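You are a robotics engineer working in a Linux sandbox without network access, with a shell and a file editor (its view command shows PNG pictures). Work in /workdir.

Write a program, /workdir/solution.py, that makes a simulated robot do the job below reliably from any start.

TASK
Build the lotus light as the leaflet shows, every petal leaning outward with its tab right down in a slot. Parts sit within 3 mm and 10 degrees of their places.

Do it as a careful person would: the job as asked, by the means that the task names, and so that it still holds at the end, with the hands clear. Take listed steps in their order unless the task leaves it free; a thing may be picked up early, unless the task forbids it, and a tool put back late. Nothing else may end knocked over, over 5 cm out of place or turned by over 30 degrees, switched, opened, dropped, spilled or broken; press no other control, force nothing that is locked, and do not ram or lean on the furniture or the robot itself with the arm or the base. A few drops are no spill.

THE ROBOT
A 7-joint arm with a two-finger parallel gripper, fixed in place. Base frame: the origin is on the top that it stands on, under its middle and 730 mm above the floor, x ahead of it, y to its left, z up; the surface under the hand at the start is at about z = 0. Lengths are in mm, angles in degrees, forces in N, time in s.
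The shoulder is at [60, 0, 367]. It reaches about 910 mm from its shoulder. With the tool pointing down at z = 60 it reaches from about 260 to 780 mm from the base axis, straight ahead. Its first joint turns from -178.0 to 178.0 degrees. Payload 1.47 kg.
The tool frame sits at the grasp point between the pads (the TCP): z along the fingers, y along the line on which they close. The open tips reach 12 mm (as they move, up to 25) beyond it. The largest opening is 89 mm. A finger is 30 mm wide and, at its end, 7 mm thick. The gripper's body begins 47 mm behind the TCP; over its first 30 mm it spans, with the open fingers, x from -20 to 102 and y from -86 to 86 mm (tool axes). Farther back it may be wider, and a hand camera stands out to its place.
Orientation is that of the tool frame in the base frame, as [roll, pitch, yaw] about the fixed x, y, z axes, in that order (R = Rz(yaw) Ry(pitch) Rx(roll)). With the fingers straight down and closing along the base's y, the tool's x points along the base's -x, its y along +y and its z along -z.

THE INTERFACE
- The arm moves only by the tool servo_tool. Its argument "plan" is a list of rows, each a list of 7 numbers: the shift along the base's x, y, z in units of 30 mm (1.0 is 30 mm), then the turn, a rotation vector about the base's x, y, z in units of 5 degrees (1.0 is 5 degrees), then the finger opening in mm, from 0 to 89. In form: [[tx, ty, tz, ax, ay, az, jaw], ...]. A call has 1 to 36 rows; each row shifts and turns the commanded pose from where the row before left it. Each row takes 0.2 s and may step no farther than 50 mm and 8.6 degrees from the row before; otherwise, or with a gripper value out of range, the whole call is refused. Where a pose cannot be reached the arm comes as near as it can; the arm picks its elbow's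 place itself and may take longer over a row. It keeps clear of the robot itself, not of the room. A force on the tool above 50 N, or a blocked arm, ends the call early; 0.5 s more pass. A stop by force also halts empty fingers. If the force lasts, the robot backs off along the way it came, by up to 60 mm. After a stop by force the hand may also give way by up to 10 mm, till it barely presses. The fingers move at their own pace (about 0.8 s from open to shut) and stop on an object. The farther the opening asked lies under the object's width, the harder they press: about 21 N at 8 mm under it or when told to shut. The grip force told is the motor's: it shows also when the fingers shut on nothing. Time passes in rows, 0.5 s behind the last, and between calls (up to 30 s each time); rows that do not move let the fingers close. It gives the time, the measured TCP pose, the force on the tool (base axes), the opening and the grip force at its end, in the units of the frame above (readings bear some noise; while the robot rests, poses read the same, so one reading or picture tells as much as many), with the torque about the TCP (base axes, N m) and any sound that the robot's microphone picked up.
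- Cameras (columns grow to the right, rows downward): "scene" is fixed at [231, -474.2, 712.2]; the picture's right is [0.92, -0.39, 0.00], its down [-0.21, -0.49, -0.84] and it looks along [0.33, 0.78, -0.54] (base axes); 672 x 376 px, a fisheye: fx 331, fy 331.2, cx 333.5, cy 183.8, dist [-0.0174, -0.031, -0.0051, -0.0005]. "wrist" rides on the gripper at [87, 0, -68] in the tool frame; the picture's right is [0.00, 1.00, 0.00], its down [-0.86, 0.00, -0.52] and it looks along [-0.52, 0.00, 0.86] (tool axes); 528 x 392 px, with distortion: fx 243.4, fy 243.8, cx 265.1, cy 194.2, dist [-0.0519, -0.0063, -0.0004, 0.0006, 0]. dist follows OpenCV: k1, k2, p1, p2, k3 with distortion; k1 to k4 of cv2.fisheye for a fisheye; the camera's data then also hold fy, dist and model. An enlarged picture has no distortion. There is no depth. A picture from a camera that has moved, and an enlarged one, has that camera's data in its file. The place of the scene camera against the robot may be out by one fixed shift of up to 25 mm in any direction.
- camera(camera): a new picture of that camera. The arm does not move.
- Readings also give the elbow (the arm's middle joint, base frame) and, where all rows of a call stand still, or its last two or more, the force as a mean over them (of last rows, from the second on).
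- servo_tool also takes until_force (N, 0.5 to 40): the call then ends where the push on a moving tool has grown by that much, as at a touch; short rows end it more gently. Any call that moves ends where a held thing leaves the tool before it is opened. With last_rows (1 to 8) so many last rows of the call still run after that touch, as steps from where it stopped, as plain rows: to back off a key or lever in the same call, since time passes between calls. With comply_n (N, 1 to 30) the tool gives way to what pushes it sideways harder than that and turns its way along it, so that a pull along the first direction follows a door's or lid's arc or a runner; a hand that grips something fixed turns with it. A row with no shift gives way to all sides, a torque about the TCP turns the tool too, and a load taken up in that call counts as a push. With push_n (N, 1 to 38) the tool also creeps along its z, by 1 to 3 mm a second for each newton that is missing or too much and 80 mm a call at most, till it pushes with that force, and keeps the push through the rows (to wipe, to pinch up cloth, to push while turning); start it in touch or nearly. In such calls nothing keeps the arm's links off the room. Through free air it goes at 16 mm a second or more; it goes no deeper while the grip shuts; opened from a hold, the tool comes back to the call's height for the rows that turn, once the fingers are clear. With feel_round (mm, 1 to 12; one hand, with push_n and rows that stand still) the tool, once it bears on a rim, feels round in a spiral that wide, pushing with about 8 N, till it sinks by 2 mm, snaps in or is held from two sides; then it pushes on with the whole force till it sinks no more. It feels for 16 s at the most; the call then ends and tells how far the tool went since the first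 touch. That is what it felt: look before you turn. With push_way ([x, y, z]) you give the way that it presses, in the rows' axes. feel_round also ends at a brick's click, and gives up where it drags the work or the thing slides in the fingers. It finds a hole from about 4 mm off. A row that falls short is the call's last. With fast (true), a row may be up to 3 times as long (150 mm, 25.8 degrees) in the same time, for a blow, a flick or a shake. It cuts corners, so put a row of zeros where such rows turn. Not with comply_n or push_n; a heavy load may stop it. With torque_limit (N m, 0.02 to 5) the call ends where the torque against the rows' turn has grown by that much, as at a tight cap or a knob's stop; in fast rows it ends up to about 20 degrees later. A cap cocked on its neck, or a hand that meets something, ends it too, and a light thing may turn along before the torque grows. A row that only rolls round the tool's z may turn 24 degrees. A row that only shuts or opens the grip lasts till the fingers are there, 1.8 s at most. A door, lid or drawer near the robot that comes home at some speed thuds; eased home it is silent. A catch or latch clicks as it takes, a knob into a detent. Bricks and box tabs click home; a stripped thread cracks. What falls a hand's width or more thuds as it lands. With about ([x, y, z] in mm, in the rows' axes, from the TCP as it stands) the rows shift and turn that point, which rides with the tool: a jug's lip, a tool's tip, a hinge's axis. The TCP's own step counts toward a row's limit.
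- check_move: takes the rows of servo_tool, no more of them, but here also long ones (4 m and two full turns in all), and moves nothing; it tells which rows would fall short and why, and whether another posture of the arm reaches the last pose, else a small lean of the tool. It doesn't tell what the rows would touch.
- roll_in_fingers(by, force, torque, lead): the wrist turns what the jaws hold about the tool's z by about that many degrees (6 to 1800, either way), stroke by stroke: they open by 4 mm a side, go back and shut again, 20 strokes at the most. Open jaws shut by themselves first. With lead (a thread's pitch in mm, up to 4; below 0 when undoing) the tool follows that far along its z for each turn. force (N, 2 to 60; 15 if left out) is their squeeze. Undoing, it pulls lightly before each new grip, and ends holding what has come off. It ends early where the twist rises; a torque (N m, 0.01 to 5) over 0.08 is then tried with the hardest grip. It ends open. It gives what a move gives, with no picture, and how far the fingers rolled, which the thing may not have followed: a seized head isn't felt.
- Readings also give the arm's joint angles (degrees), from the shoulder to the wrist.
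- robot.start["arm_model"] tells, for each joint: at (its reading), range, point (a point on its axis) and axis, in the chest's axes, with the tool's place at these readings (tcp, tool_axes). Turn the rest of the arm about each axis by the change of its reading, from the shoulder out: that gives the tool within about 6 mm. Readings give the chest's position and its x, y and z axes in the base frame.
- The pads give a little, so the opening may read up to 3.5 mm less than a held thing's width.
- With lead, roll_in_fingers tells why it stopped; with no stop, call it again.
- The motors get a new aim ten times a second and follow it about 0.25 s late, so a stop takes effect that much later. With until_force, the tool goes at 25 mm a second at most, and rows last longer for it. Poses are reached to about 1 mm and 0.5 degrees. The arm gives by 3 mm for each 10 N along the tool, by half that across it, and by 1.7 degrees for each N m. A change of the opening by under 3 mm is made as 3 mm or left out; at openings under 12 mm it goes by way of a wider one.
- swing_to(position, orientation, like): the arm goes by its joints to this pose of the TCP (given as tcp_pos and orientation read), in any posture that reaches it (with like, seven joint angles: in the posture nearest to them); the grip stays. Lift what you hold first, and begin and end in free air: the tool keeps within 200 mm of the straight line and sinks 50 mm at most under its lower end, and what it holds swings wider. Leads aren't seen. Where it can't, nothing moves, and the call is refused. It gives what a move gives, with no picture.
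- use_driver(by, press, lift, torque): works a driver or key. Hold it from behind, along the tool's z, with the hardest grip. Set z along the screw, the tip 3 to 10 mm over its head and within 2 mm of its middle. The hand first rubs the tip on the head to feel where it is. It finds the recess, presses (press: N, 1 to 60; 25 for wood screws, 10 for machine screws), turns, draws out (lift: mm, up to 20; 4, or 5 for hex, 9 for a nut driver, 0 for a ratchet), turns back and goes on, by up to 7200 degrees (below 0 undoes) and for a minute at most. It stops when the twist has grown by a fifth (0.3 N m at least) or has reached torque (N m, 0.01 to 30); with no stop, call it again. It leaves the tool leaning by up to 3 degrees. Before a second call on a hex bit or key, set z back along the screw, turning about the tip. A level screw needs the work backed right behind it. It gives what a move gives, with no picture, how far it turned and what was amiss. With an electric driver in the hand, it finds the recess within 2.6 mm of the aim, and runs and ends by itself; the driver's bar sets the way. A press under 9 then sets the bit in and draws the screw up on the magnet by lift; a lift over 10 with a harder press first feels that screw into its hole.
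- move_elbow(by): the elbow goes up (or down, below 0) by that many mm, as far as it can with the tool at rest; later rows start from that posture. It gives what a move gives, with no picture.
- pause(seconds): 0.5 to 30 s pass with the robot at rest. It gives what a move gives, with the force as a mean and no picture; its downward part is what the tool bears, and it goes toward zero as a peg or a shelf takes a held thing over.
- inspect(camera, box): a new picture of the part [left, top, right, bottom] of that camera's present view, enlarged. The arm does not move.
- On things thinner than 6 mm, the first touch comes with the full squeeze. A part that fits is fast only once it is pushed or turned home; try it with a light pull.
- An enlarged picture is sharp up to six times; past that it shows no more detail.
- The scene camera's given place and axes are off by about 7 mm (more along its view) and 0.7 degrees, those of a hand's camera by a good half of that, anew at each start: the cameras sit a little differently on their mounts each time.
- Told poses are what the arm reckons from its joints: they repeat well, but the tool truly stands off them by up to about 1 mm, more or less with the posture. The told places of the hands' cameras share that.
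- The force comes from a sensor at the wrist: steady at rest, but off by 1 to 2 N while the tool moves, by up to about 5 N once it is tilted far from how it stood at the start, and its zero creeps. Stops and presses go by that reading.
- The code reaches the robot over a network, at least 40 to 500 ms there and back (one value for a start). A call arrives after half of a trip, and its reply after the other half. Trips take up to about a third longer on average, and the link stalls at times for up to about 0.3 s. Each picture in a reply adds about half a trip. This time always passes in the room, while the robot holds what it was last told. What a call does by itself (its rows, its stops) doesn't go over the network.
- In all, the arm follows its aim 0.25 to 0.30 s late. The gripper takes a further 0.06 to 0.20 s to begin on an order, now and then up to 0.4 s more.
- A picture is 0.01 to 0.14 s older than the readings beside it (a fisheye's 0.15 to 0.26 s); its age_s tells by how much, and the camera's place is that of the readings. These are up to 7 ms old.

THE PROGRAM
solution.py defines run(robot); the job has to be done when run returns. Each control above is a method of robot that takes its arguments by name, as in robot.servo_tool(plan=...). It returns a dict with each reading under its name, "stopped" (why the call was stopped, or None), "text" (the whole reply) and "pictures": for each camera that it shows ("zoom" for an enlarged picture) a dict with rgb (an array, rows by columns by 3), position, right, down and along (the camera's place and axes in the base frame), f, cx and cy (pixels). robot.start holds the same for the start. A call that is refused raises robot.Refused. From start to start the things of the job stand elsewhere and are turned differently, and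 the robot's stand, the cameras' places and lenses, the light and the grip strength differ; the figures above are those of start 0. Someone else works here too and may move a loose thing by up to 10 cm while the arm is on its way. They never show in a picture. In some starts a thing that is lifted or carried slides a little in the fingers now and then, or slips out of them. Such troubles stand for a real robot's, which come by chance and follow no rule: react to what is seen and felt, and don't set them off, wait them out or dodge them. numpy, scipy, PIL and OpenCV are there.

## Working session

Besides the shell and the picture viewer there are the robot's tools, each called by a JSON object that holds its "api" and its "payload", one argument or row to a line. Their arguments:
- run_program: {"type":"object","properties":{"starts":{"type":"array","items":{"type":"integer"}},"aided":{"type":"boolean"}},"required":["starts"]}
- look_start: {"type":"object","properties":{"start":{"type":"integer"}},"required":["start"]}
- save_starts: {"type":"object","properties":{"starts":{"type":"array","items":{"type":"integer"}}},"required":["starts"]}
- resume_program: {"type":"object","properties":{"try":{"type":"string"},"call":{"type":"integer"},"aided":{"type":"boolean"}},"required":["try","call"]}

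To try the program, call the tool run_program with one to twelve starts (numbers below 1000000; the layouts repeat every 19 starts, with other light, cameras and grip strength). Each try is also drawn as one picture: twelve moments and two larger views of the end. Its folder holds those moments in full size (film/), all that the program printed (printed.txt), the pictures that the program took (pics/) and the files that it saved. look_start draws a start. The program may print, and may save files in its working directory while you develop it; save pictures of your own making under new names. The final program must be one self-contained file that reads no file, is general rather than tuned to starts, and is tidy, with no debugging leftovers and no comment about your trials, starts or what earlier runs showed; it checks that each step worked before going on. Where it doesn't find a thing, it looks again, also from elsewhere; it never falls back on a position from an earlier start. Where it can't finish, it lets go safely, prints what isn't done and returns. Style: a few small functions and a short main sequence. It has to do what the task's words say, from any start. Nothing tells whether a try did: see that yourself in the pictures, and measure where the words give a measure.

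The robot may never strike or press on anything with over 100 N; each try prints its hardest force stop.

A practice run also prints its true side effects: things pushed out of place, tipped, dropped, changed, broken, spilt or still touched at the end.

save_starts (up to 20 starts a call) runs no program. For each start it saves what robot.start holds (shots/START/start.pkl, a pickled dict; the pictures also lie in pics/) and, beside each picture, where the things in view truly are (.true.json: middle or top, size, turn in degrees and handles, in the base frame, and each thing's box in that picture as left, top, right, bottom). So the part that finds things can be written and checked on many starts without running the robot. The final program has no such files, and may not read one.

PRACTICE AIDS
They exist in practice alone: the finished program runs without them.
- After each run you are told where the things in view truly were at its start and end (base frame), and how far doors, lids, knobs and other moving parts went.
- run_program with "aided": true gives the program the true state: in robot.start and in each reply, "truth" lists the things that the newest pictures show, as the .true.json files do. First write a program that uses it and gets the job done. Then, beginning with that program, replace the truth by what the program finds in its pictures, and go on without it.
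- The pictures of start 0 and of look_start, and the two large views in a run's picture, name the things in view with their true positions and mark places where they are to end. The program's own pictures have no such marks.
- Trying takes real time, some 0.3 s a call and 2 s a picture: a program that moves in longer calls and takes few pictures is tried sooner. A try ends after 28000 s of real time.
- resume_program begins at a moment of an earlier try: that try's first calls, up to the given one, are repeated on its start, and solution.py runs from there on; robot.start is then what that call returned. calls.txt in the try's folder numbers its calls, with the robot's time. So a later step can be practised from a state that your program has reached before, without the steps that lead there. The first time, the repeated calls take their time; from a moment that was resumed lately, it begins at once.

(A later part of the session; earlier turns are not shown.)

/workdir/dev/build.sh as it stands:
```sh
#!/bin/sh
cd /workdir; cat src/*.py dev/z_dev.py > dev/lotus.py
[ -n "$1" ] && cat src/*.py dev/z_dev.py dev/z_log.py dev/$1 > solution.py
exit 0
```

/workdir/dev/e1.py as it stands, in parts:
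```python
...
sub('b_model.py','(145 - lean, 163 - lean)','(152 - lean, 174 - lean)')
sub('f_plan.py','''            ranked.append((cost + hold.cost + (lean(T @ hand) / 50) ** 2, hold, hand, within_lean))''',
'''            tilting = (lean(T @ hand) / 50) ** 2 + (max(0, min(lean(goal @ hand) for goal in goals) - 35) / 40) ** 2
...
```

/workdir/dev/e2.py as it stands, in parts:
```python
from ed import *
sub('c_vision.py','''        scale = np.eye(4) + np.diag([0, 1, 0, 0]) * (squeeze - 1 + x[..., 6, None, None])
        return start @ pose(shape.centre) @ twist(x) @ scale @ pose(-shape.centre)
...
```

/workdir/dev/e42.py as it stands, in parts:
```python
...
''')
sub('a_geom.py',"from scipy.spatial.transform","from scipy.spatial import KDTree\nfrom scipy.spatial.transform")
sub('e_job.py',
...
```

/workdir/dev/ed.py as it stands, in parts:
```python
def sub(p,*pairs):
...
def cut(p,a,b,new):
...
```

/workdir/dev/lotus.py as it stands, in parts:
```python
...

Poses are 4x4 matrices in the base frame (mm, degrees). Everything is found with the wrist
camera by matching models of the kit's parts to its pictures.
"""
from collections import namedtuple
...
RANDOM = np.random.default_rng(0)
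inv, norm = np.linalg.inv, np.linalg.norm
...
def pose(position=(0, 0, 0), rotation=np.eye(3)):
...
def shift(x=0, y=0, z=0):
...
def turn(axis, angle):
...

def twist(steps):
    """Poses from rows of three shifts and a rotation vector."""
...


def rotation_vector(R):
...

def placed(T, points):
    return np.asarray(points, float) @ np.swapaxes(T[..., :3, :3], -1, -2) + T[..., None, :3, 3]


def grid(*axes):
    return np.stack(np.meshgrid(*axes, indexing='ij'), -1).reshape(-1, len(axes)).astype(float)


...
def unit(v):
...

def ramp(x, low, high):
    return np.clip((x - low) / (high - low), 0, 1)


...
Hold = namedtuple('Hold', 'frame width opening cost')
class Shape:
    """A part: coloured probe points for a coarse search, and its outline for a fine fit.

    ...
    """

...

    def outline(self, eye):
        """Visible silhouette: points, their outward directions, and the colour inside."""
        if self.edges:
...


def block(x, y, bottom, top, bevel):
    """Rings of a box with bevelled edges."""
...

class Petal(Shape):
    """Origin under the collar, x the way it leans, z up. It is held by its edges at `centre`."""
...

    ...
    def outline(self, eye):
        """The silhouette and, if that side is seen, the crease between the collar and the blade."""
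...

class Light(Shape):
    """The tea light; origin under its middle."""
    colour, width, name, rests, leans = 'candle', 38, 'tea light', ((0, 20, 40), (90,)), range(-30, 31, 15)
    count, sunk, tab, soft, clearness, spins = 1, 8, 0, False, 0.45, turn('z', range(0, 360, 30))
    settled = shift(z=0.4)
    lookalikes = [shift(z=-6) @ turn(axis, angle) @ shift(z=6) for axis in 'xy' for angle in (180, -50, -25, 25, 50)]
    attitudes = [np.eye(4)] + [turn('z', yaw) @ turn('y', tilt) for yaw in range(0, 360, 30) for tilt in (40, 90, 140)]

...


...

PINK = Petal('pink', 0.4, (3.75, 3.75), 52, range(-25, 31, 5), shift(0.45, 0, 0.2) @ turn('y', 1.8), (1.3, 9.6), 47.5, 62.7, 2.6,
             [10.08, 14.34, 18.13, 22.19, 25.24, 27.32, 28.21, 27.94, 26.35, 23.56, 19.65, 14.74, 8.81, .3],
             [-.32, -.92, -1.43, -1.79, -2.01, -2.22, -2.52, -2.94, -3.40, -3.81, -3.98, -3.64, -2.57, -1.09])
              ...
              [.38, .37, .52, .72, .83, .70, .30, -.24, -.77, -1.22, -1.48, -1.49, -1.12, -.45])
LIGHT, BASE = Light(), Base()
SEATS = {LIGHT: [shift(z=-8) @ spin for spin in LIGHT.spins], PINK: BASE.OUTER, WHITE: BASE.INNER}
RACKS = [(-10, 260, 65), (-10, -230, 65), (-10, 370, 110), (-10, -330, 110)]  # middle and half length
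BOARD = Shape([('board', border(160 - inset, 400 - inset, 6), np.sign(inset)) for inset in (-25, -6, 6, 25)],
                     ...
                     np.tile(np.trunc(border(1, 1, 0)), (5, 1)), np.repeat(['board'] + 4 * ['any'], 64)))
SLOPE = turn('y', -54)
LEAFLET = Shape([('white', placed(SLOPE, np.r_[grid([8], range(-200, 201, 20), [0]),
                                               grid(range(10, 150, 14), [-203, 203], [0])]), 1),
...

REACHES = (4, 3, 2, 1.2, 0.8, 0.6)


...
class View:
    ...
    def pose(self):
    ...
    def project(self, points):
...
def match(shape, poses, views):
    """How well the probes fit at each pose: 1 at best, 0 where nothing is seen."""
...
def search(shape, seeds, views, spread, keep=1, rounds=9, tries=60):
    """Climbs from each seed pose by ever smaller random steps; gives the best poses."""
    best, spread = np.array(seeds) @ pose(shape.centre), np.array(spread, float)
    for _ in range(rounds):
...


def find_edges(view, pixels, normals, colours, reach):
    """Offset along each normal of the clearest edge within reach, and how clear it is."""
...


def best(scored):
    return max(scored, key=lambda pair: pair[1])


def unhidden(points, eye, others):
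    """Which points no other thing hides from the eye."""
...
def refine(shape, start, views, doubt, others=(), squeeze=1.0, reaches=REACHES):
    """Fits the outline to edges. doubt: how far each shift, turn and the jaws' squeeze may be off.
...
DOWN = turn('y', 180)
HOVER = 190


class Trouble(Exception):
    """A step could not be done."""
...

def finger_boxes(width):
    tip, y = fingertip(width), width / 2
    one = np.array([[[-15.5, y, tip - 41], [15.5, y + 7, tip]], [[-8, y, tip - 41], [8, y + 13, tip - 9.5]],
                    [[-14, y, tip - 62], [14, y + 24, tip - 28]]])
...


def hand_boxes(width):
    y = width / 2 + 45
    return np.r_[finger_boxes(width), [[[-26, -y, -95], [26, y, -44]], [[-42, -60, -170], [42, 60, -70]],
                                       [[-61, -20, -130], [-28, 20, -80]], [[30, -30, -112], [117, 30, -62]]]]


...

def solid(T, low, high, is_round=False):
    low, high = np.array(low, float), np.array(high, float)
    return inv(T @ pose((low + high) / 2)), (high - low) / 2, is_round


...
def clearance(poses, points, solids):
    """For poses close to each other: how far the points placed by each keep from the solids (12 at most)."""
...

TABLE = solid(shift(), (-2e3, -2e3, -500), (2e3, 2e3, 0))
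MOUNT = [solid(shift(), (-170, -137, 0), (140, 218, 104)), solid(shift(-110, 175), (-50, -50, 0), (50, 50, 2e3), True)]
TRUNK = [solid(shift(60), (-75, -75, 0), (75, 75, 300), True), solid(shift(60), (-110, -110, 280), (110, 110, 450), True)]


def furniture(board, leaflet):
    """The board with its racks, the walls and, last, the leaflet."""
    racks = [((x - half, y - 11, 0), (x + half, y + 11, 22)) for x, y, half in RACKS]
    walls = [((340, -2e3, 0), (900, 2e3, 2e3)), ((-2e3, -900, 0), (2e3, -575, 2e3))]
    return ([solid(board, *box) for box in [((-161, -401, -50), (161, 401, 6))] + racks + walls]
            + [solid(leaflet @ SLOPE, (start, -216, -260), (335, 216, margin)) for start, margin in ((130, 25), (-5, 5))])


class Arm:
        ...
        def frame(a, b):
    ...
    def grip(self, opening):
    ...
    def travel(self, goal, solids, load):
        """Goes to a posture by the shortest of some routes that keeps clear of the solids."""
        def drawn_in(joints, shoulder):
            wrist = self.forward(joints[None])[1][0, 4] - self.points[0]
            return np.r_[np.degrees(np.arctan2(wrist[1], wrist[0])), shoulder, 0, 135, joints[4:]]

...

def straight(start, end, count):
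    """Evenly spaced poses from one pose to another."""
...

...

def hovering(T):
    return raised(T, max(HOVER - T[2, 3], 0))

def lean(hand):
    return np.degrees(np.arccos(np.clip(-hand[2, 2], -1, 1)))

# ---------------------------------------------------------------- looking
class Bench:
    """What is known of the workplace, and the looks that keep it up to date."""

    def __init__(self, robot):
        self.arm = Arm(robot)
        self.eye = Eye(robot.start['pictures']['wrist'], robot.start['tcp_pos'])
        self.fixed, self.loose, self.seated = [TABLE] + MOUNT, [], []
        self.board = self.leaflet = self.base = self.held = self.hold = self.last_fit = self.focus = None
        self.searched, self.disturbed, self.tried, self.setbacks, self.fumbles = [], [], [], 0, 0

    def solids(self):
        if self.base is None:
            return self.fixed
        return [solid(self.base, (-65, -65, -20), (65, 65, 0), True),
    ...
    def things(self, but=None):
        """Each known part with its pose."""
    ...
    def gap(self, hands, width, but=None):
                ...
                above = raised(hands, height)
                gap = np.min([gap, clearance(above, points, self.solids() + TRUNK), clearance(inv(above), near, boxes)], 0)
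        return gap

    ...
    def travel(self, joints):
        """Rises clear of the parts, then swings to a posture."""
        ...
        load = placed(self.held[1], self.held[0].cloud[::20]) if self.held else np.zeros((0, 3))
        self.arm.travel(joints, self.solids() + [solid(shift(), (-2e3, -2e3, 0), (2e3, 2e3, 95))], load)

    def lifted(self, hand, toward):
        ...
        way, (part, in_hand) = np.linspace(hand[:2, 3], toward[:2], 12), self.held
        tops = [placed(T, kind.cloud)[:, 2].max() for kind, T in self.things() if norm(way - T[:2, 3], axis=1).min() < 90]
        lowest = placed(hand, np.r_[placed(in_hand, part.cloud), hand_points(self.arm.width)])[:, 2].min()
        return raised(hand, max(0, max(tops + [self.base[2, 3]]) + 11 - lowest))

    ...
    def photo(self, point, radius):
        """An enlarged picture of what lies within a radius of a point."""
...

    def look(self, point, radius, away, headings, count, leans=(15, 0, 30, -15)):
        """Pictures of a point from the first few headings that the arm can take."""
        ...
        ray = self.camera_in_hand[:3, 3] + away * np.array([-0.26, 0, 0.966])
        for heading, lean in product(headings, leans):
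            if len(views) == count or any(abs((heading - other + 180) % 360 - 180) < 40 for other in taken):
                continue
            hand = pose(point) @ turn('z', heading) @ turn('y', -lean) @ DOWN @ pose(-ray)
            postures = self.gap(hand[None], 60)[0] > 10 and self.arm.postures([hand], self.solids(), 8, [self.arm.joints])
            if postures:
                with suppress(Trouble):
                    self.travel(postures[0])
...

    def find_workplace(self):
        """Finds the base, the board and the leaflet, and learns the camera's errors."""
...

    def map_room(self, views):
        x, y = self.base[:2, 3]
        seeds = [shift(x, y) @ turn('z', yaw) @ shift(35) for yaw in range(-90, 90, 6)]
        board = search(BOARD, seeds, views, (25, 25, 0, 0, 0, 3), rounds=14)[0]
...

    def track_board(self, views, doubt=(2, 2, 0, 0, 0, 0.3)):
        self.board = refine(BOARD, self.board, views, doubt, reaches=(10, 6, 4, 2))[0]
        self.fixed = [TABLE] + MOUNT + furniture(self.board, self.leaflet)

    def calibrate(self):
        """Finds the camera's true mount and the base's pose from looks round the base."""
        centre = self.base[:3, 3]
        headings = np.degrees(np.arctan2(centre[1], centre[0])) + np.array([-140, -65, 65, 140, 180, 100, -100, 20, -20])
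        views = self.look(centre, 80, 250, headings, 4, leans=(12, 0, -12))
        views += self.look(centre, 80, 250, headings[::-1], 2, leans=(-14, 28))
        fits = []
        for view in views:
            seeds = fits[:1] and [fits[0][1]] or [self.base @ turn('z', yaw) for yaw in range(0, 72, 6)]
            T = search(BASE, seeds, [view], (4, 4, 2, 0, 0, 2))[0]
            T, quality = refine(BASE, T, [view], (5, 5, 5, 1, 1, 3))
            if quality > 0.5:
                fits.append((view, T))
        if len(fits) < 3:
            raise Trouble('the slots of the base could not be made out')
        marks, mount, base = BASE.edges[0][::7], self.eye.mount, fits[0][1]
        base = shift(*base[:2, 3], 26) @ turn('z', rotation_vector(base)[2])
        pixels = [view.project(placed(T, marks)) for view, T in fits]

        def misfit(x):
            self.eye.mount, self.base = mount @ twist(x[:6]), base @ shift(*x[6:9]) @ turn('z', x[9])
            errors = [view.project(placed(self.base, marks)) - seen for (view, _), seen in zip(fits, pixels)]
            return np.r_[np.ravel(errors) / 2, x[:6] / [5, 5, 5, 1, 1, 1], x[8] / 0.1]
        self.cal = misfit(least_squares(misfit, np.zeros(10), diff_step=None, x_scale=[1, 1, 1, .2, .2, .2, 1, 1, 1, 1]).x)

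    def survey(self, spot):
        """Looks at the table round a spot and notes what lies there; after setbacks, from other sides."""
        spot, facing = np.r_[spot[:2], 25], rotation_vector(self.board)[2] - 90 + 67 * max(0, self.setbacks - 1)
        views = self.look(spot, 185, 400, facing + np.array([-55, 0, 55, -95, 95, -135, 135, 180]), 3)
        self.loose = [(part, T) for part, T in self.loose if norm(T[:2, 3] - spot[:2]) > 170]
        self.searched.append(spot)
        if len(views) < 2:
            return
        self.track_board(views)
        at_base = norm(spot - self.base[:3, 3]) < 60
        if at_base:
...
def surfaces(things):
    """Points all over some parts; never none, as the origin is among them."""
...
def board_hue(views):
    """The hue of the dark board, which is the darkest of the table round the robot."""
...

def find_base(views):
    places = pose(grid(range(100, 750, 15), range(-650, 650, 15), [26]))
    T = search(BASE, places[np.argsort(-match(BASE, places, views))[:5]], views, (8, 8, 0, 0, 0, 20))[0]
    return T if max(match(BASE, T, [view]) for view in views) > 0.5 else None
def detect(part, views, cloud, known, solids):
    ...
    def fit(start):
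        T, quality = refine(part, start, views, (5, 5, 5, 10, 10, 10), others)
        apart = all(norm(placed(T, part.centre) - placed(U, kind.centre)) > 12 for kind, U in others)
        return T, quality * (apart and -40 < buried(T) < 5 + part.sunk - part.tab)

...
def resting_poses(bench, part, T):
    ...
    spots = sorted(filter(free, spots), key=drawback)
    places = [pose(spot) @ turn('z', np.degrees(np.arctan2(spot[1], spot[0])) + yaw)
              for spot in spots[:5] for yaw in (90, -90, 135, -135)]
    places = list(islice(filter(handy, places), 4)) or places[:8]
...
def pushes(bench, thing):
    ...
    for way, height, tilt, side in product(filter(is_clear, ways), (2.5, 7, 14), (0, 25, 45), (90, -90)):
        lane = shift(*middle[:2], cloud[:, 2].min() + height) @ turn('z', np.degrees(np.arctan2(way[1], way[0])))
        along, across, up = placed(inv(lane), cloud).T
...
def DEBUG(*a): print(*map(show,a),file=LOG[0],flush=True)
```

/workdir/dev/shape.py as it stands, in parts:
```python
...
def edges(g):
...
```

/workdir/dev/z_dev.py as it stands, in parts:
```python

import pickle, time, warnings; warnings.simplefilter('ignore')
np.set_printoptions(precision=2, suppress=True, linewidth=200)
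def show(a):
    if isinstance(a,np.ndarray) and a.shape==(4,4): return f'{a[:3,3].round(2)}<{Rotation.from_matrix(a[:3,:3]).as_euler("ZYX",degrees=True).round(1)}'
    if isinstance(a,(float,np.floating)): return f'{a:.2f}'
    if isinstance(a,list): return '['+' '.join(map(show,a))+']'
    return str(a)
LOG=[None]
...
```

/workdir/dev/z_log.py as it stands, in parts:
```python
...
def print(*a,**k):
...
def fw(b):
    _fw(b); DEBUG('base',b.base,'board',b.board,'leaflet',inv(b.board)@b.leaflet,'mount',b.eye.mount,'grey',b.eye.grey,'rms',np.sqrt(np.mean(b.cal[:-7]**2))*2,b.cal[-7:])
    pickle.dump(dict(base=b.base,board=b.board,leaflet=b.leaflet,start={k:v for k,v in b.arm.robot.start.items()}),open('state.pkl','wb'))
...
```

```bash
cd /workdir; python - <<'EOF'
import glob,re
for d in sorted(glob.glob('runs/03[89]*')+glob.glob('runs/04*'))[5:]:
    L=open(d+'/log.txt').read().split('\n')
    for i,l in enumerate(L):
        if 'left the fingers' in l:
            prev=[x for x in L[:i] if x.startswith('PICK')][-1]; ctx=[x.split()[0] for x in L[max(0,i-7):i] if x.split()[0] not in('grip','photo')]
            nxt=([x for x in L[i:] if x.startswith('PICK')]+['PICK none hold  '])[0]
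            f=lambda s:re.sub(r'\.\d+','',re.sub(' +',' ',s[5:s.index('hold')+7]))
            print(d[5:],f(prev),'->',f(nxt),ctx[-3:])
EOF
```

```text
038_start24 white petal [ 165 -325 7 ]<[147 65 8] hold 0  -> white petal [ 171 -324 8]<[148 65 -2] hold 0  ['seen', 'seen', 'closed']
038_start24 white petal [ 171 -324 8]<[148 65 -2] hold 0  -> none hold  ['held', 'base', 'foot']
038_start25 pink petal [-10 368 22]<[-89 1 0] hold 0  -> pink petal [ 35 258 22]<[-89 1 0] hold 0  ['SWING', 'reach', 'place']
039_start29 tea light [ 99 -118 7]<[123 0 0] hold 0  -> tea light [104 14 6]<[61 1 -0] hold 0  ['leg', 'SWING', 'reach']
039_start33 pink petal [ 34 258 22]<[-90 1 0] hold 0  -> pink petal [151 329 16]<[113 50 2] hold 0  ['SWING', 'reach', 'place']
039_start34 white petal [ 80 -331 22]<[-89 2 0] hold 0  -> white petal [ 185 -247 7]<[-148 65 1] hold 0  ['SWING', 'reach', 'place']
039_start35 white petal [ -10 -331 22]<[-89 2 0. ] hold 0  -> white petal [ 35 -231 22]<[-89 1 0] hold 0  ['held', 'reach', 'place']
039_start36 white petal [ -55. -231 23]<[-90. 2. 0] hold 0  -> white petal [ -55 -231 22]<[-89 2 -0] hold 0  ['seen', 'seen', 'closed']
039_start38 white petal [ -55 -231 22]<[-89 1 -0] hold 0  -> white petal [ -10 -331 22]<[-90 2 0] hold 0  ['seen', 'seen', 'closed']
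040_start41 pink petal [ 95 345 17]<[43 50 19] hold 0  -> pink petal [ 95 345 17]<[35 52 12] hold 0  ['move', 'move', 'closed']
040_start42 white petal [ 79 -331 23]<[-89 1 0] hold 0  -> white petal [ -92 -229 12]<[176 73 -1] hold 0  ['SWING', 'reach', 'place']
040_start45 white petal [ 68 -137 12]<[-111 72 2] hold 0  -> white petal [ 40 124 11]<[155 72 0] hold 2  ['leg', 'SWING', 'reach']
040_start46 pink petal [-72 234 19]<[31 34 -4] hold 0  -> pink petal [ -4 107 20]<[-57 -41 179] hold 10 ['SWING', 'reach', 'place']
040_start50 white petal [-100 -331 22]<[-89 2 0] hold 0  -> white petal [ 34 -231 22]<[-89 1 0] hold 0  ['seen', 'seen', 'closed']
041_start53 pink petal [ 79 368 23]<[-90 0 0] hold 0  -> pink petal [ 80 330 15]<[ 87 -65 -177. ] hold 10 ['SWING', 'reach', 'place']
041_start53 white petal [ 35 -231 22]<[-89 1 0] hold 0  -> white petal [ 79 -328 22]<[-90. 2 0] hold 0  ['held', 'place', 'reach']
041_start54 white petal [-158 -323 10 ]<[161 78 -7. ] hold 0  -> white petal [-162 -322 10]<[159 78 -6] hold 2  ['seen', 'seen', 'closed']
```

```bash
cd /workdir; for r in 039_start36:389 039_start38:368 040_start50:393 041_start54:581; do n=${r#*:}; sed -n "$((n-9)),$((n))p" runs/${r%:*}/log.txt | cut -c1-150 | grep -v "^photo\|reach"; echo; done; grep -n "servo\|pause" runs/039_start36/calls.txt | sed -n 1,3p | cut -c1-300
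```

```text
  sits white petal [-0.43  0.27  0.15]<[0.3 0.9 0.1] 0.72
PICK white petal [ -55.   -231.69   23.12]<[-90.    2.    0.2] hold 0 [ 6.    0.   14.62]<[0. 0. 0.] lean 2.00 55.22
  seen [-0.09  0.34 -0.42]<[ 0.1 -0.1 -0.3] 0.76
  seen [ 0.1   0.15 -0.52]<[ 0.2  0.  -0.1] 0.75
  closed 34.30 4.10 [0.30 -0.40 3.40]
  grip 32.30 32.70 0.10
!! Looking again: the white petal has left the fingers.

  sits white petal [-0.18  0.04 -0.48]<[ 0.4 -0.1 -0.1] 0.79
PICK white petal [ -55.31 -231.41   22.59]<[-89.7   1.7  -0.1] hold 0 [ 6.    0.   14.62]<[0. 0. 0.] lean 1.71 41.63
  seen [0.31 0.14 0.03]<[-0.2  0.3  0.1] 0.75
  seen [ 0.09  0.11 -0.07]<[-0.2  0.5  0.2] 0.76
  closed 34.00 4.20 [-0.10 -0.40 1.50]
  grip 32.30 32.90 0.00
!! Looking again: the white petal has left the fingers.

  sits white petal [-0.36  0.2  -0.32]<[ 0.5  0.2 -0. ] 0.76
PICK white petal [-100.12 -331.41   22.17]<[-89.6   2.3   0.2] hold 0 [ 6.    0.   14.62]<[0. 0. 0.] lean 2.32 56.85
  seen [ 0.66 -0.51  0.16]<[-0.3  0.1 -0.2] 0.77
  seen [ 1.2  -0.16  0.12]<[-0.2  0.1 -0.1] 0.73
  closed 34.50 3.80 [0.10 -1.00 3.00]
  grip 32.30 32.50 0.00
!! Looking again: the white petal has left the fingers.

  sits white petal [ 0.07 -0.06  0.34]<[-0.1  1.3  0. ] 0.83
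PICK white petal [-158.88 -323.53   10.8 ]<[161.3  78.4  -7. ] hold 0 [-12.     0.    19.12]<[ 0. 20.  0.] lean 58.47 56.32
  seen [-0.31 -1.13 -0.66]<[ 0.7  1.2 -0.5] 0.74
  seen [-0.52 -0.41 -0.67]<[ 1.   2.1 -0.3] 0.81
  closed 34.60 3.50 [0.30 0.20 1.80]
  grip 32.30 32.40 0.10
!! Looking again: the white petal has left the fingers.

1:1 1.6 s servo_tool
47:47 82.8 s servo_tool
49:49 84.1 s servo_tool
```

```bash
cd /workdir; grep -h "^base" runs/0{38,39,40,41}*/log.txt | sed 's/.*rms //' | awk '{print $1}' | sort -n | tr '\n' ' '; python -c "import pyflakes" 2>&1; awk 'length>120 {print FILENAME": "FNR": "length}' src/*.py
```

```text
0.18 0.21 0.23 0.24 0.26 0.26 0.26 0.27 0.29 0.29 0.30 0.31 0.31 0.35 0.36 0.40 0.40 0.43 0.43 0.43 0.46 0.47 0.47 0.48 0.52 0.55 0.55 0.56 0.58 0.58 0.62 0.63 0.65 0.67 0.69 0.70 0.71 0.75 0.83 0.92 0.92 1.13 1.31 1.55 Traceback (most recent call last):
  File "<string>", line 1, in <module>
    import pyflakes
ModuleNotFoundError: No module named 'pyflakes'
src/b_model.py: 191: 129
src/b_model.py: 194: 131
src/d_arm.py: 66: 122
src/d_arm.py: 74: 122
src/e_job.py: 43: 123
src/e_job.py: 61: 122
src/e_job.py: 106: 122
src/e_job.py: 149: 121
src/e_job.py: 169: 123
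src/g_steps.py: 192: 132
src/g_steps.py: 263: 247
```

```bash
cd /workdir/dev; cat > e64.py <<'EOF'
from ed import *
sub('a_geom.py','''Poses are 4x4 matrices in the base frame (mm, degrees). Everything is found with the wrist
camera by matching models of the kit's parts to its pictures.
''','''Everything is found with the wrist camera, by matching models of the kit's parts to its pictures.
Each part is gripped so that the camera sees its foot, lined up with its seat by eye, pushed home
and checked. A part that lies awkwardly is first laid down handier. After a mishap the program
looks again and goes on from what it sees. Poses are 4x4 matrices in the base frame (mm, degrees).
''','''def twist(steps):''','''def twist(steps):''','''def placed(T, points):
''','''def placed(T, points):
    """Points of a frame, as the frame's pose (or each of several) places them."""
''','''def grid(*axes):
''','''def grid(*axes):
    """All combinations of the values, one in a row."""
''','''def ramp(x, low, high):
    return np.clip((x - low) / (high - low), 0, 1)
''','''def ramp(x, zero, one):
    return np.clip((x - zero) / (one - zero), 0, 1)


def best(scored):
    return max(scored, key=lambda pair: pair[1])


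def straight(start, end, count):
    """Evenly spaced poses from one pose to another."""
    steps = twist(np.linspace(0, np.r_[(end - start)[:3, 3], rotation_vector(end @ inv(start))], count + 1))
    return pose(start[:3, 3] + steps[:, :3, 3], steps[:, :3, :3] @ start[:3, :3])


def raised(T, height):
    return pose(np.multiply.outer(height, (0, 0, 1))) @ T
''')
sub('c_vision.py','''def best(scored):
    return max(scored, key=lambda pair: pair[1])


''','','''REACHES = (4, 3, 2, 1.2, 0.8, 0.6)
''','''REACHES = (4, 3, 2, 1.2, 0.8, 0.6)  # how far from the outline an edge is sought, round by round
''')
cut('c_vision.py','    best, spread = np.array(seeds)','def find_edges','''    kept, spread = np.array(seeds) @ pose(shape.centre), np.array(spread, float)
    for _ in range(rounds):
        steps = RANDOM.normal(size=(len(kept), tries, 6)) * spread
        steps[:, 0] = 0
        poses = kept[:, None] @ twist(steps)
        score = match(shape, poses @ pose(-shape.centre), views)
        order = np.argsort(-score.max(1))[:max(keep, int(0.75 * len(kept)))]
        kept, spread = poses[order, score.argmax(1)[order]], 0.75 * spread
    return kept[:keep] @ pose(-shape.centre)


''')
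cut('d_arm.py','def straight(start','def hovering','')
sub('d_arm.py','''HOVER = 190
''','''HOVER = 190  # from this height on, the hand and its load clear all parts
''','''def finger_boxes(width):
''','''def finger_boxes(width):
    """Opposite corners of boxes round the fingers, in the tool frame."""
''','''def hand_boxes(width):
''','''def hand_boxes(width):
    """The fingers, the gripper's body and the camera."""
''','''def solid(T, low, high, is_round=False):
''','''def solid(T, low, high, is_round=False):
    """An obstacle: a box between two corners of a frame, or the upright cylinder in that box."""
''','''TABLE = solid(shift(), (-2e3, -2e3, -500), (2e3, 2e3, 0))
MOUNT = [solid(shift(), (-170, -137, 0), (140, 218, 104)), solid(shift(-110, 175), (-50, -50, 0), (50, 50, 2e3), True)]
TRUNK = [solid(shift(60), (-75, -75, 0), (75, 75, 300), True), solid(shift(60), (-110, -110, 280), (110, 110, 450), True)]
''','''TABLE = solid(shift(), (-2e3, -2e3, -500), (2e3, 2e3, 0))
AIR_OVER_PARTS = solid(shift(), (-2e3, -2e3, 0), (2e3, 2e3, 95))
MOUNT = [solid(shift(), (-170, -137, 0), (140, 218, 104)),
         solid(shift(-110, 175), (-50, -50, 0), (50, 50, 2e3), is_round=True)]
TRUNK = [solid(shift(60), (-75, -75, 0), (75, 75, 300), is_round=True),
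         solid(shift(60), (-110, -110, 280), (110, 110, 450), is_round=True)]
''','''    walls = [((340, -2e3, 0), (900, 2e3, 2e3)), ((-2e3, -900, 0), (2e3, -575, 2e3))]
    return ([solid(board, *box) for box in [((-161, -401, -50), (161, 401, 6))] + racks + walls]
            + [solid(leaflet @ SLOPE, (start, -216, -260), (335, 216, margin)) for start, margin in ((130, 25), (-5, 5))])
''','''    walls = [((340, -2e3, 0), (900, 2e3, 2e3)), ((-2e3, -900, 0), (2e3, -575, 2e3))]
    sheet = [((130, -216, -260), (335, 216, 25)), ((-5, -216, -260), (335, 216, 5))]
    return ([solid(board, *box) for box in [((-161, -401, -50), (161, 401, 6))] + racks + walls]
            + [solid(leaflet @ SLOPE, *box) for box in sheet])
''','''def lean(hand):
''','''def lean(hand):
    """How far the fingers are from pointing straight down."""
''')
cut('b_model.py','class Petal(Shape):','    def outline(self, eye):\n        """The silhouette and','''class Part(Shape):
    """A loose part of the kit.

    count, width: how many there are, and how wide one is between the jaws.
    sunk, tab: how deep its foot goes into its seat, and how far the foot reaches below the origin.
    settled: its pose in the seat once it is let go. spins: turns that make no difference to it.
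    holds: where it can be gripped. leans: leans of the hand that leave its foot in the camera's view.
    rests: groups of tilts at which it can be laid down, the handiest first.
    attitudes: turns to begin a search from. lookalikes: changes of pose that look much the same.
    soft, clearness: whether it bends in the jaws, and how well its outline shows there.
    """


class Petal(Part):
    """Origin under the collar, x the way it leans, z up. It is held by its edges at `centre`."""
    STATIONS = np.array([0, .06, .12, .2, .28, .36, .44, .52, .6, .68, .76, .84, .92, 1])
    count, sunk, tab = 5, 14, 14
    soft, clearness, spins = True, 0.7, [np.eye(4)]

    def __init__(self, colour, root, slope, length, cup, half_widths, rim, crease, give, rest, leans, settled):
        half, rim = np.array(half_widths), np.array(rim)
        blade = shift(root[0], 0, root[1]) @ turn('y', slope)
        across = np.linspace(-1, 1, 7)
        depth = cup * (half[:, None] / 20) ** 2 * (1 - across ** 2) - rim[:, None]
        sheet = np.stack(np.broadcast_arrays(depth, half[:, None] * across, length * self.STATIONS[:, None]), -1)
        rings = np.concatenate([sheet + [0.65, 0, 0], sheet[:, ::-1] - [0.65, 0, 0]], 1)
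        edge = np.concatenate([sheet[2:, 0], sheet[2:, -1]])
        beyond = edge + 3.5 * unit(edge - sheet[6, [0, -1]].mean(0))
        inside = (sheet[2:-1] * [1, 0.85, 1])[:, [0, 1, 3, 5, 6]].reshape(-1, 3)
        probes = [(colour, placed(blade, inside), 1), (colour, placed(blade, beyond), -0.7),
                  ('collar', grid([-2, 2], [-6, 0, 6], [3, 8]), 0.3)]
        bodies = [(colour, placed(blade, rings)), ('collar', block(7.9, 17.9, 0, 11.2, 0.4)),
                  ('collar', block(3.9, 14.0, -self.tab, 1, 0.55))]
        super().__init__(probes, bodies, placed(blade, sheet[half.argmax(), [0, -1]]).mean(0))
        self.colour, self.name, self.width, self.give = colour, colour + ' petal', 2 * half.max(), give
        self.rests, self.leans, self.settled = ((rest, 35, 10), (152 - slope, 174 - slope)), leans, settled
        self.lookalikes = [turn('y', slope) @ turn('z', 180) @ turn('y', -slope), *turn('y', [-10, 10])]
        self.attitudes = [turn('z', yaw) @ attitude for yaw in range(0, 360, 30)
                          for attitude in (*turn('y', [2, 40, 75, -70 - slope, 140]), *turn('x', [-65, 65]))]
        self.holds = self.list_holds(spine=placed(blade, sheet[-4:, 3]))
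        self.inner_side = np.array([blade[:3, :3] @ (-1, 0, 0), (0, 0, 1)])
        self.crease = np.array([(np.interp(abs(y), (0, 6), crease), y, 11.2) for y in np.linspace(-6, 6, 11)])

    def list_holds(self, spine):
        """By the blade's edges, by the faces of its tip, by the collar from several sides, and by the tab."""
        tip = pose(spine[1:3].mean(0)) @ turn('y', np.degrees(np.arctan2(*(spine[-1] - spine[0])[::2])))
        collar = ((0, 17.9, 0.3), (18, 19.5, 0.9), (-18, 19.5, 0.9), (90, 7.9, 0.6),
                  (70, 13.5, 1.2), (-70, 13.5, 1.2), (45, 18.3, 2), (-45, 18.3, 2))
        return [Hold(pose(self.centre), self.width, self.width + 6, 1.5), Hold(tip @ turn('z', 90), 4, 30, 1),
                *(Hold(shift(z=3.5) @ turn('z', askew), width, width + 5, cost) for askew, width, cost in collar),
                Hold(shift(z=-7), 14, 24, 0.3)]

''')
sub('b_model.py','''class Light(Shape):''','''class Light(Part):''','''    colour, width, name, rests, leans = 'candle', 38, 'tea light', ((0, 20, 40), (90,)), range(-30, 31, 15)
    count, sunk, tab, soft, clearness, spins = 1, 8, 0, False, 0.45, turn('z', range(0, 360, 30))
    settled = shift(z=0.4)
''','''    colour, name, width = 'candle', 'tea light', 38
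    count, sunk, tab = 1, 8, 0
    soft, clearness, spins = False, 0.55, turn('z', range(0, 360, 30))
    rests, leans, settled = ((0, 20, 40), (90,)), range(-30, 31, 15), shift(z=0.4)
''','''    """A part: coloured probe''','''    """A thing to be seen: coloured probe''')
cut('b_model.py',"PINK = Petal(","LIGHT, BASE =",'''PINK = Petal('pink', root=(1.3, 9.6), slope=47.5, length=62.7, cup=2.6,
             half_widths=[10.08, 14.34, 18.13, 22.19, 25.24, 27.32, 28.21, 27.94, 26.35, 23.56, 19.65, 14.74, 8.81, .3],
             rim=[-.32, -.92, -1.43, -1.79, -2.01, -2.22, -2.52, -2.94, -3.40, -3.81, -3.98, -3.64, -2.57, -1.09],
             crease=(3.75, 3.75), give=0.4, rest=52, leans=range(-25, 31, 5),
             settled=shift(0.45, 0, 0.2) @ turn('y', 1.8))
WHITE = Petal('white', root=(1.6, 10.0), slope=21.0, length=54.5, cup=4.74,
              half_widths=[8.91, 12.75, 15.89, 19.02, 20.57, 21.15, 20.71, 19.27, 17.33, 14.84, 11.96, 8.67, 4.93, .3],
              rim=[.38, .37, .52, .72, .83, .70, .30, -.24, -.77, -1.22, -1.48, -1.49, -1.12, -.45],
              crease=(3.35, 2.55), give=0, rest=73, leans=range(-25, 21, 5),
              settled=shift(0.25, 0, 0.6) @ turn('y', 0.6))
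''')
sub('b_model.py',"  # middle and half length","  # on the board: middle, half length","SLOPE = turn('y', -54)\n","SLOPE = turn('y', -54)  # of the leaflet\n")
sub('e_job.py','''    """What is known of the workplace, and the looks that keep it up to date."""
''','''    """What is known of the workplace, and the looks that keep it up to date.

    loose, seated: parts with their poses, and parts with their seats in the base's frame.
    held, hold: the part in the fingers with its pose in the tool frame, and where it is gripped.
    focus: the place of the present work. searched, disturbed: places just looked at, and yet to be.
    tried: grasps and places used since a part last went in; setbacks: mishaps since then.
    fumbles: mishaps since the held part was picked.
    """
''','''                gap = np.min([gap, clearance(above, points, self.solids() + TRUNK), clearance(inv(above), near, boxes)], 0)
''','''                gap = np.minimum(gap, clearance(above, points, self.solids() + TRUNK))
                gap = np.minimum(gap, clearance(inv(above), near, boxes))
''','''self.solids() + [solid(shift(), (-2e3, -2e3, 0), (2e3, 2e3, 95))], load)''','''self.solids() + [AIR_OVER_PARTS], load)''',
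'''        tops = [placed(T, kind.cloud)[:, 2].max() for kind, T in self.things() if norm(way - T[:2, 3], axis=1).min() < 90]
''','''        near = [(kind, T) for kind, T in self.things() if norm(way - T[:2, 3], axis=1).min() < 90]
''','''max(tops + [self.base[2, 3]]) + 11''','''max(surfaces(near)[:, 2].max(), self.base[2, 3]) + 11''',
'''count, leans=(15, 0, 30, -15)):''','''count, tilts=(15, 0, 30, -15)):''','''        for heading, lean in product(headings, leans):''','''        for heading, tilt in product(headings, tilts):''',
'''turn('y', -lean) @ DOWN @ pose(-ray)
            postures = self.gap(hand[None], 60)[0] > 10 and self.arm.postures([hand], self.solids(), 8, [self.arm.joints])
            if postures:
''','''turn('y', -tilt) @ DOWN @ pose(-ray)
            is_clear = self.gap(hand[None], 60)[0] > 10
            if is_clear and (postures := self.arm.postures([hand], self.solids(), 8, [self.arm.joints])):
''','''        apart = all(norm(''','''        is_new = all(norm(''','''quality * (apart and''','''quality * (is_new and''')
cut('e_job.py','    def find_workplace(self):','    def map_room','''    def glance(self, heading):
        """A wide picture of the table, with the arm folded high and turned to a heading."""
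        self.travel(np.array([heading, -29, 0, 127, 0, 72, 0], float))
        return self.photo(placed(self.arm.pose @ self.camera_in_hand, [0, 0, 400])[0], 400)

    def find_workplace(self):
        """Finds the base, the board and the leaflet, and learns the camera's errors."""
        self.arm.grip(20)
        for headings in ((-55, 0, 55), (85, 55, 28, 0, -28, -55, -85), (-70, -40, -15, 15, 40, 70)):
            views = [self.glance(heading) for heading in headings]
            self.eye.grey = board_hue(views)
            self.base = find_base(views)
            if self.base is not None:
                self.map_room(views)
                if self.calibrate():
                    return self.map_room(views)
        raise Trouble('the lotus base was not found')

''')
cut('e_job.py','    def calibrate(self):','    def survey','''    def calibrate(self):
        """Finds the camera's true mount and the base's pose from looks round the base; tells whether they agree."""
        def misfit(x):
            self.eye.mount, self.base = mount @ twist(x[:6]), base @ shift(*x[6:9]) @ turn('z', x[9])
            errors = [view.project(placed(self.base, marks)) - seen for (view, _), seen in zip(fits, pixels)]
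            return np.r_[np.ravel(errors) / 2, x[:6] / [5, 5, 5, 1, 1, 1], x[8] / 0.1]

        fits = self.look_round_base()
        if len(fits) < 3:
            return False
        marks, mount, base = BASE.edges[0][::7], self.eye.mount, fits[0][1]
        base = shift(*base[:2, 3], 26) @ turn('z', rotation_vector(base)[2])
        pixels = [view.project(placed(T, marks)) for view, T in fits]
        solution = least_squares(misfit, np.zeros(10), x_scale=[1, 1, 1, .2, .2, .2, 1, 1, 1, 1]).x
        DEBUG('calibration', len(fits), misfit(solution).std())
        if misfit(solution).std() > 2:
            self.eye.mount = mount
            return False
        return True

    def look_round_base(self):
        """Views of the base from all sides, each with the pose that the base has in it."""
        centre, fits = self.base[:3, 3], []
        headings = bearing(centre) + np.array([-140, -65, 65, 140, 180, 100, -100, 20, -20])
        views = self.look(centre, 80, 250, headings, 4, tilts=(12, 0, -12))
        views += self.look(centre, 80, 250, headings[::-1], 2, tilts=(-14, 28))
        for view in views:
            seeds = [fits[0][1]] if fits else self.base @ turn('z', range(0, 72, 6))
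            T = search(BASE, seeds, [view], (4, 4, 2, 0, 0, 2))[0]
            T, quality = refine(BASE, T, [view], (5, 5, 5, 1, 1, 3))
            if quality > 0.5:
                fits.append((view, T))
        return fits

''')
sub('a_geom.py','''def ramp(x''','''def bearing(v):
    return np.degrees(np.arctan2(v[1], v[0]))


def ramp(x''')
sub('d_arm.py','np.degrees(np.arctan2(wrist[1], wrist[0]))','bearing(wrist)')
sub('f_plan.py','''np.degrees(np.arctan2(spot[1], spot[0])) + yaw)
              for spot in''','''bearing(spot) + yaw) for spot in''','np.degrees(np.arctan2(way[1], way[0]))','bearing(way)')
sub('e_job.py','''    def track_board(self, views, doubt=(2, 2, 0, 0, 0, 0.3)):
''','''    def track_board(self, views, doubt=(2, 2, 0, 0, 0, 0.3)):
        """Corrects the board's pose, and the obstacles with it."""
''','''    def map_room(self, views):
''','''    def map_room(self, views):
        """Finds the board round the base, and the leaflet behind the board."""
''','''    def solids(self):
''','''    def solids(self):
        """The base and the furniture, as obstacles."""
''','''def find_base(views):
''','''def find_base(views):
    """The rough pose of the base, or None."""
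''')
EOF
python e64.py; sed -i "s/,'rms',np.sqrt(np.mean(b.cal\[:-7\]\*\*2))\*2,b.cal\[-7:\])/)/" z_log.py; cd ..; sh dev/build.sh z_full.py; awk 'length>120 && !/DEBUG/ {print FILENAME": "FNR": "length}' src/*.py; grep -n "cal" dev/z_log.py | cut -c1-80; cd dev; python - <<'EOF'
import lotus as a, lotus_old as b, numpy as np
for n in ('PINK','WHITE'):
    p,q=getattr(a,n),getattr(b,n)
    print(np.abs(p.cloud-q.cloud).max(), max(np.abs(h.frame-g.frame).max()+abs(h.width-g.width)+abs(h.opening-g.opening)+abs(h.cost-g.cost) for h,g in zip(p.holds,q.holds)), len(p.holds)==len(q.holds), p.rests==q.rests, p.leans==q.leans, p.give==q.give, np.abs(p.crease-q.crease).max(), np.abs(p.settled-q.settled).max())
EOF
```

```text
0.0 0.0 True True True True 0.0 0.0
0.0 0.0 True True True True 0.0 0.0
```

```bash
cd /workdir; cat > dev/z_stop.py <<'EOF'
_cal=Bench.calibrate; _k=[0]
def calibrate(b):
    _k[0]+=1
    if _k[0]==1: return False
    return _cal(b)
Bench.calibrate=calibrate
_place=place
def place(b):
    if b.held[0] is PINK: b.setbacks=99; return
    _place(b)
_lay=lay_down
def lay_down(b):
    if b.base[1,3]<-100: raise Trouble('test')
    _lay(b)
EOF
sh dev/build.sh z_stop.py
```

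```text
(no output)
```

{"api": "run_program", "payload": {
  "starts": [0,11]
}}

```text
start 0: the program ran to its end; ended at 227 s after 148 calls; force stops 0; side effects: none; picture: runs/042_start0/film.png
truly, at the start (base frame, mm): electric tea light middle [407.0, -196.0, 25.0], turned -118.0 degrees; pink lotus petal middle [404.0, 297.0, 40.0], turned -90.0 degrees; pink lotus petal middle [269.0, 187.0, 40.0], turned -90.0 degrees; pink lotus petal middle [359.0, 187.0, 40.0], turned -90.0 degrees; white lotus petal middle [224.0, -390.0, 45.0], turned -90.0 degrees; white lotus petal middle [314.0, -390.0, 45.0], turned -90.0 degrees; white lotus petal middle [505.0, -340.0, 6.0], turned 44.0 degrees; white lotus petal middle [269.0, -290.0, 45.0], turned -90.0 degrees; white lotus petal middle [359.0, -290.0, 45.0], turned -90.0 degrees; lotus leaflet middle [589.0, -50.0, 133.0], turned -90.0 degrees; lotus project board middle [324.0, -50.0, 11.0], turned -90.0 degrees; lotus base middle [289.0, -50.0, 16.0], turned -90.0 degrees
truly, at the end (base frame, mm): electric tea light middle [288.0, -50.0, 37.0], turned -125.0 degrees; pink lotus petal middle [433.0, 114.0, 10.0], turned 106.0 degrees; pink lotus petal middle [314.0, 297.0, 40.0], turned -90.0 degrees; pink lotus petal middle [269.0, 187.0, 40.0], turned -90.0 degrees; pink lotus petal middle [359.0, 187.0, 40.0], turned -90.0 degrees; white lotus petal middle [224.0, -390.0, 45.0], turned -90.0 degrees; white lotus petal middle [314.0, -390.0, 45.0], turned -90.0 degrees; white lotus petal middle [505.0, -340.0, 6.0], turned 44.0 degrees; white lotus petal middle [269.0, -290.0, 45.0], turned -90.0 degrees; white lotus petal middle [359.0, -290.0, 45.0], turned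 -90.0 degrees; lotus leaflet middle [589.0, -50.0, 133.0], turned -90.0 degrees; lotus project board middle [324.0, -50.0, 11.0], turned -90.0 degrees; lotus base middle [289.0, -50.0, 16.0], turned -90.0 degrees
Not in place: pink petal, pink petal, pink petal, pink petal, pink petal, white petal, white petal, white petal, white petal, white petal.

start 11: the program ran to its end; ended at 198 s after 132 calls; force stops 0; side effects: none; picture: runs/042_start11/film.png
truly, at the start (base frame, mm): electric tea light middle [447.0, -187.0, 25.0], turned 169.0 degrees; pink lotus petal middle [224.0, 197.0, 40.0], turned -90.0 degrees; pink lotus petal middle [314.0, 197.0, 40.0], turned -90.0 degrees; pink lotus petal middle [483.0, 210.0, 8.0], turned 77.0 degrees; pink lotus petal middle [269.0, 87.0, 40.0], turned -90.0 degrees; pink lotus petal middle [359.0, 87.0, 40.0], turned -90.0 degrees; white lotus petal middle [224.0, -490.0, 45.0], turned -90.0 degrees; white lotus petal middle [314.0, -490.0, 45.0], turned -90.0 degrees; white lotus petal middle [459.0, -443.0, 10.0], turned 88.0 degrees; white lotus petal middle [269.0, -390.0, 45.0], turned -90.0 degrees; white lotus petal middle [359.0, -390.0, 45.0], turned -90.0 degrees; lotus base middle [289.0, -150.0, 16.0], turned -90.0 degrees; lotus project board middle [324.0, -150.0, 11.0], turned -90.0 degrees
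truly, at the end (base frame, mm): electric tea light middle [289.0, -150.0, 37.0], turned 160.0 degrees; pink lotus petal middle [224.0, 197.0, 40.0], turned -90.0 degrees; pink lotus petal middle [314.0, 197.0, 40.0], turned -90.0 degrees; pink lotus petal middle [483.0, 210.0, 8.0], turned 77.0 degrees; pink lotus petal middle [269.0, 87.0, 40.0], turned -90.0 degrees; pink lotus petal middle [359.0, 87.0, 40.0], turned -90.0 degrees; white lotus petal middle [224.0, -490.0, 45.0], turned -90.0 degrees; white lotus petal middle [314.0, -490.0, 45.0], turned -90.0 degrees; white lotus petal middle [459.0, -443.0, 10.0], turned 88.0 degrees; white lotus petal middle [269.0, -390.0, 45.0], turned -90.0 degrees; white lotus petal middle [359.0, -390.0, 45.0], turned -90.0 degrees; lotus base middle [289.0, -150.0, 16.0], turned -90.0 degrees; lotus project board middle [324.0, -150.0, 11.0], turned -90.0 degrees
Not in place: pink petal, pink petal, pink petal, pink petal, pink petal, white petal, white petal, white petal, white petal, white petal.
```

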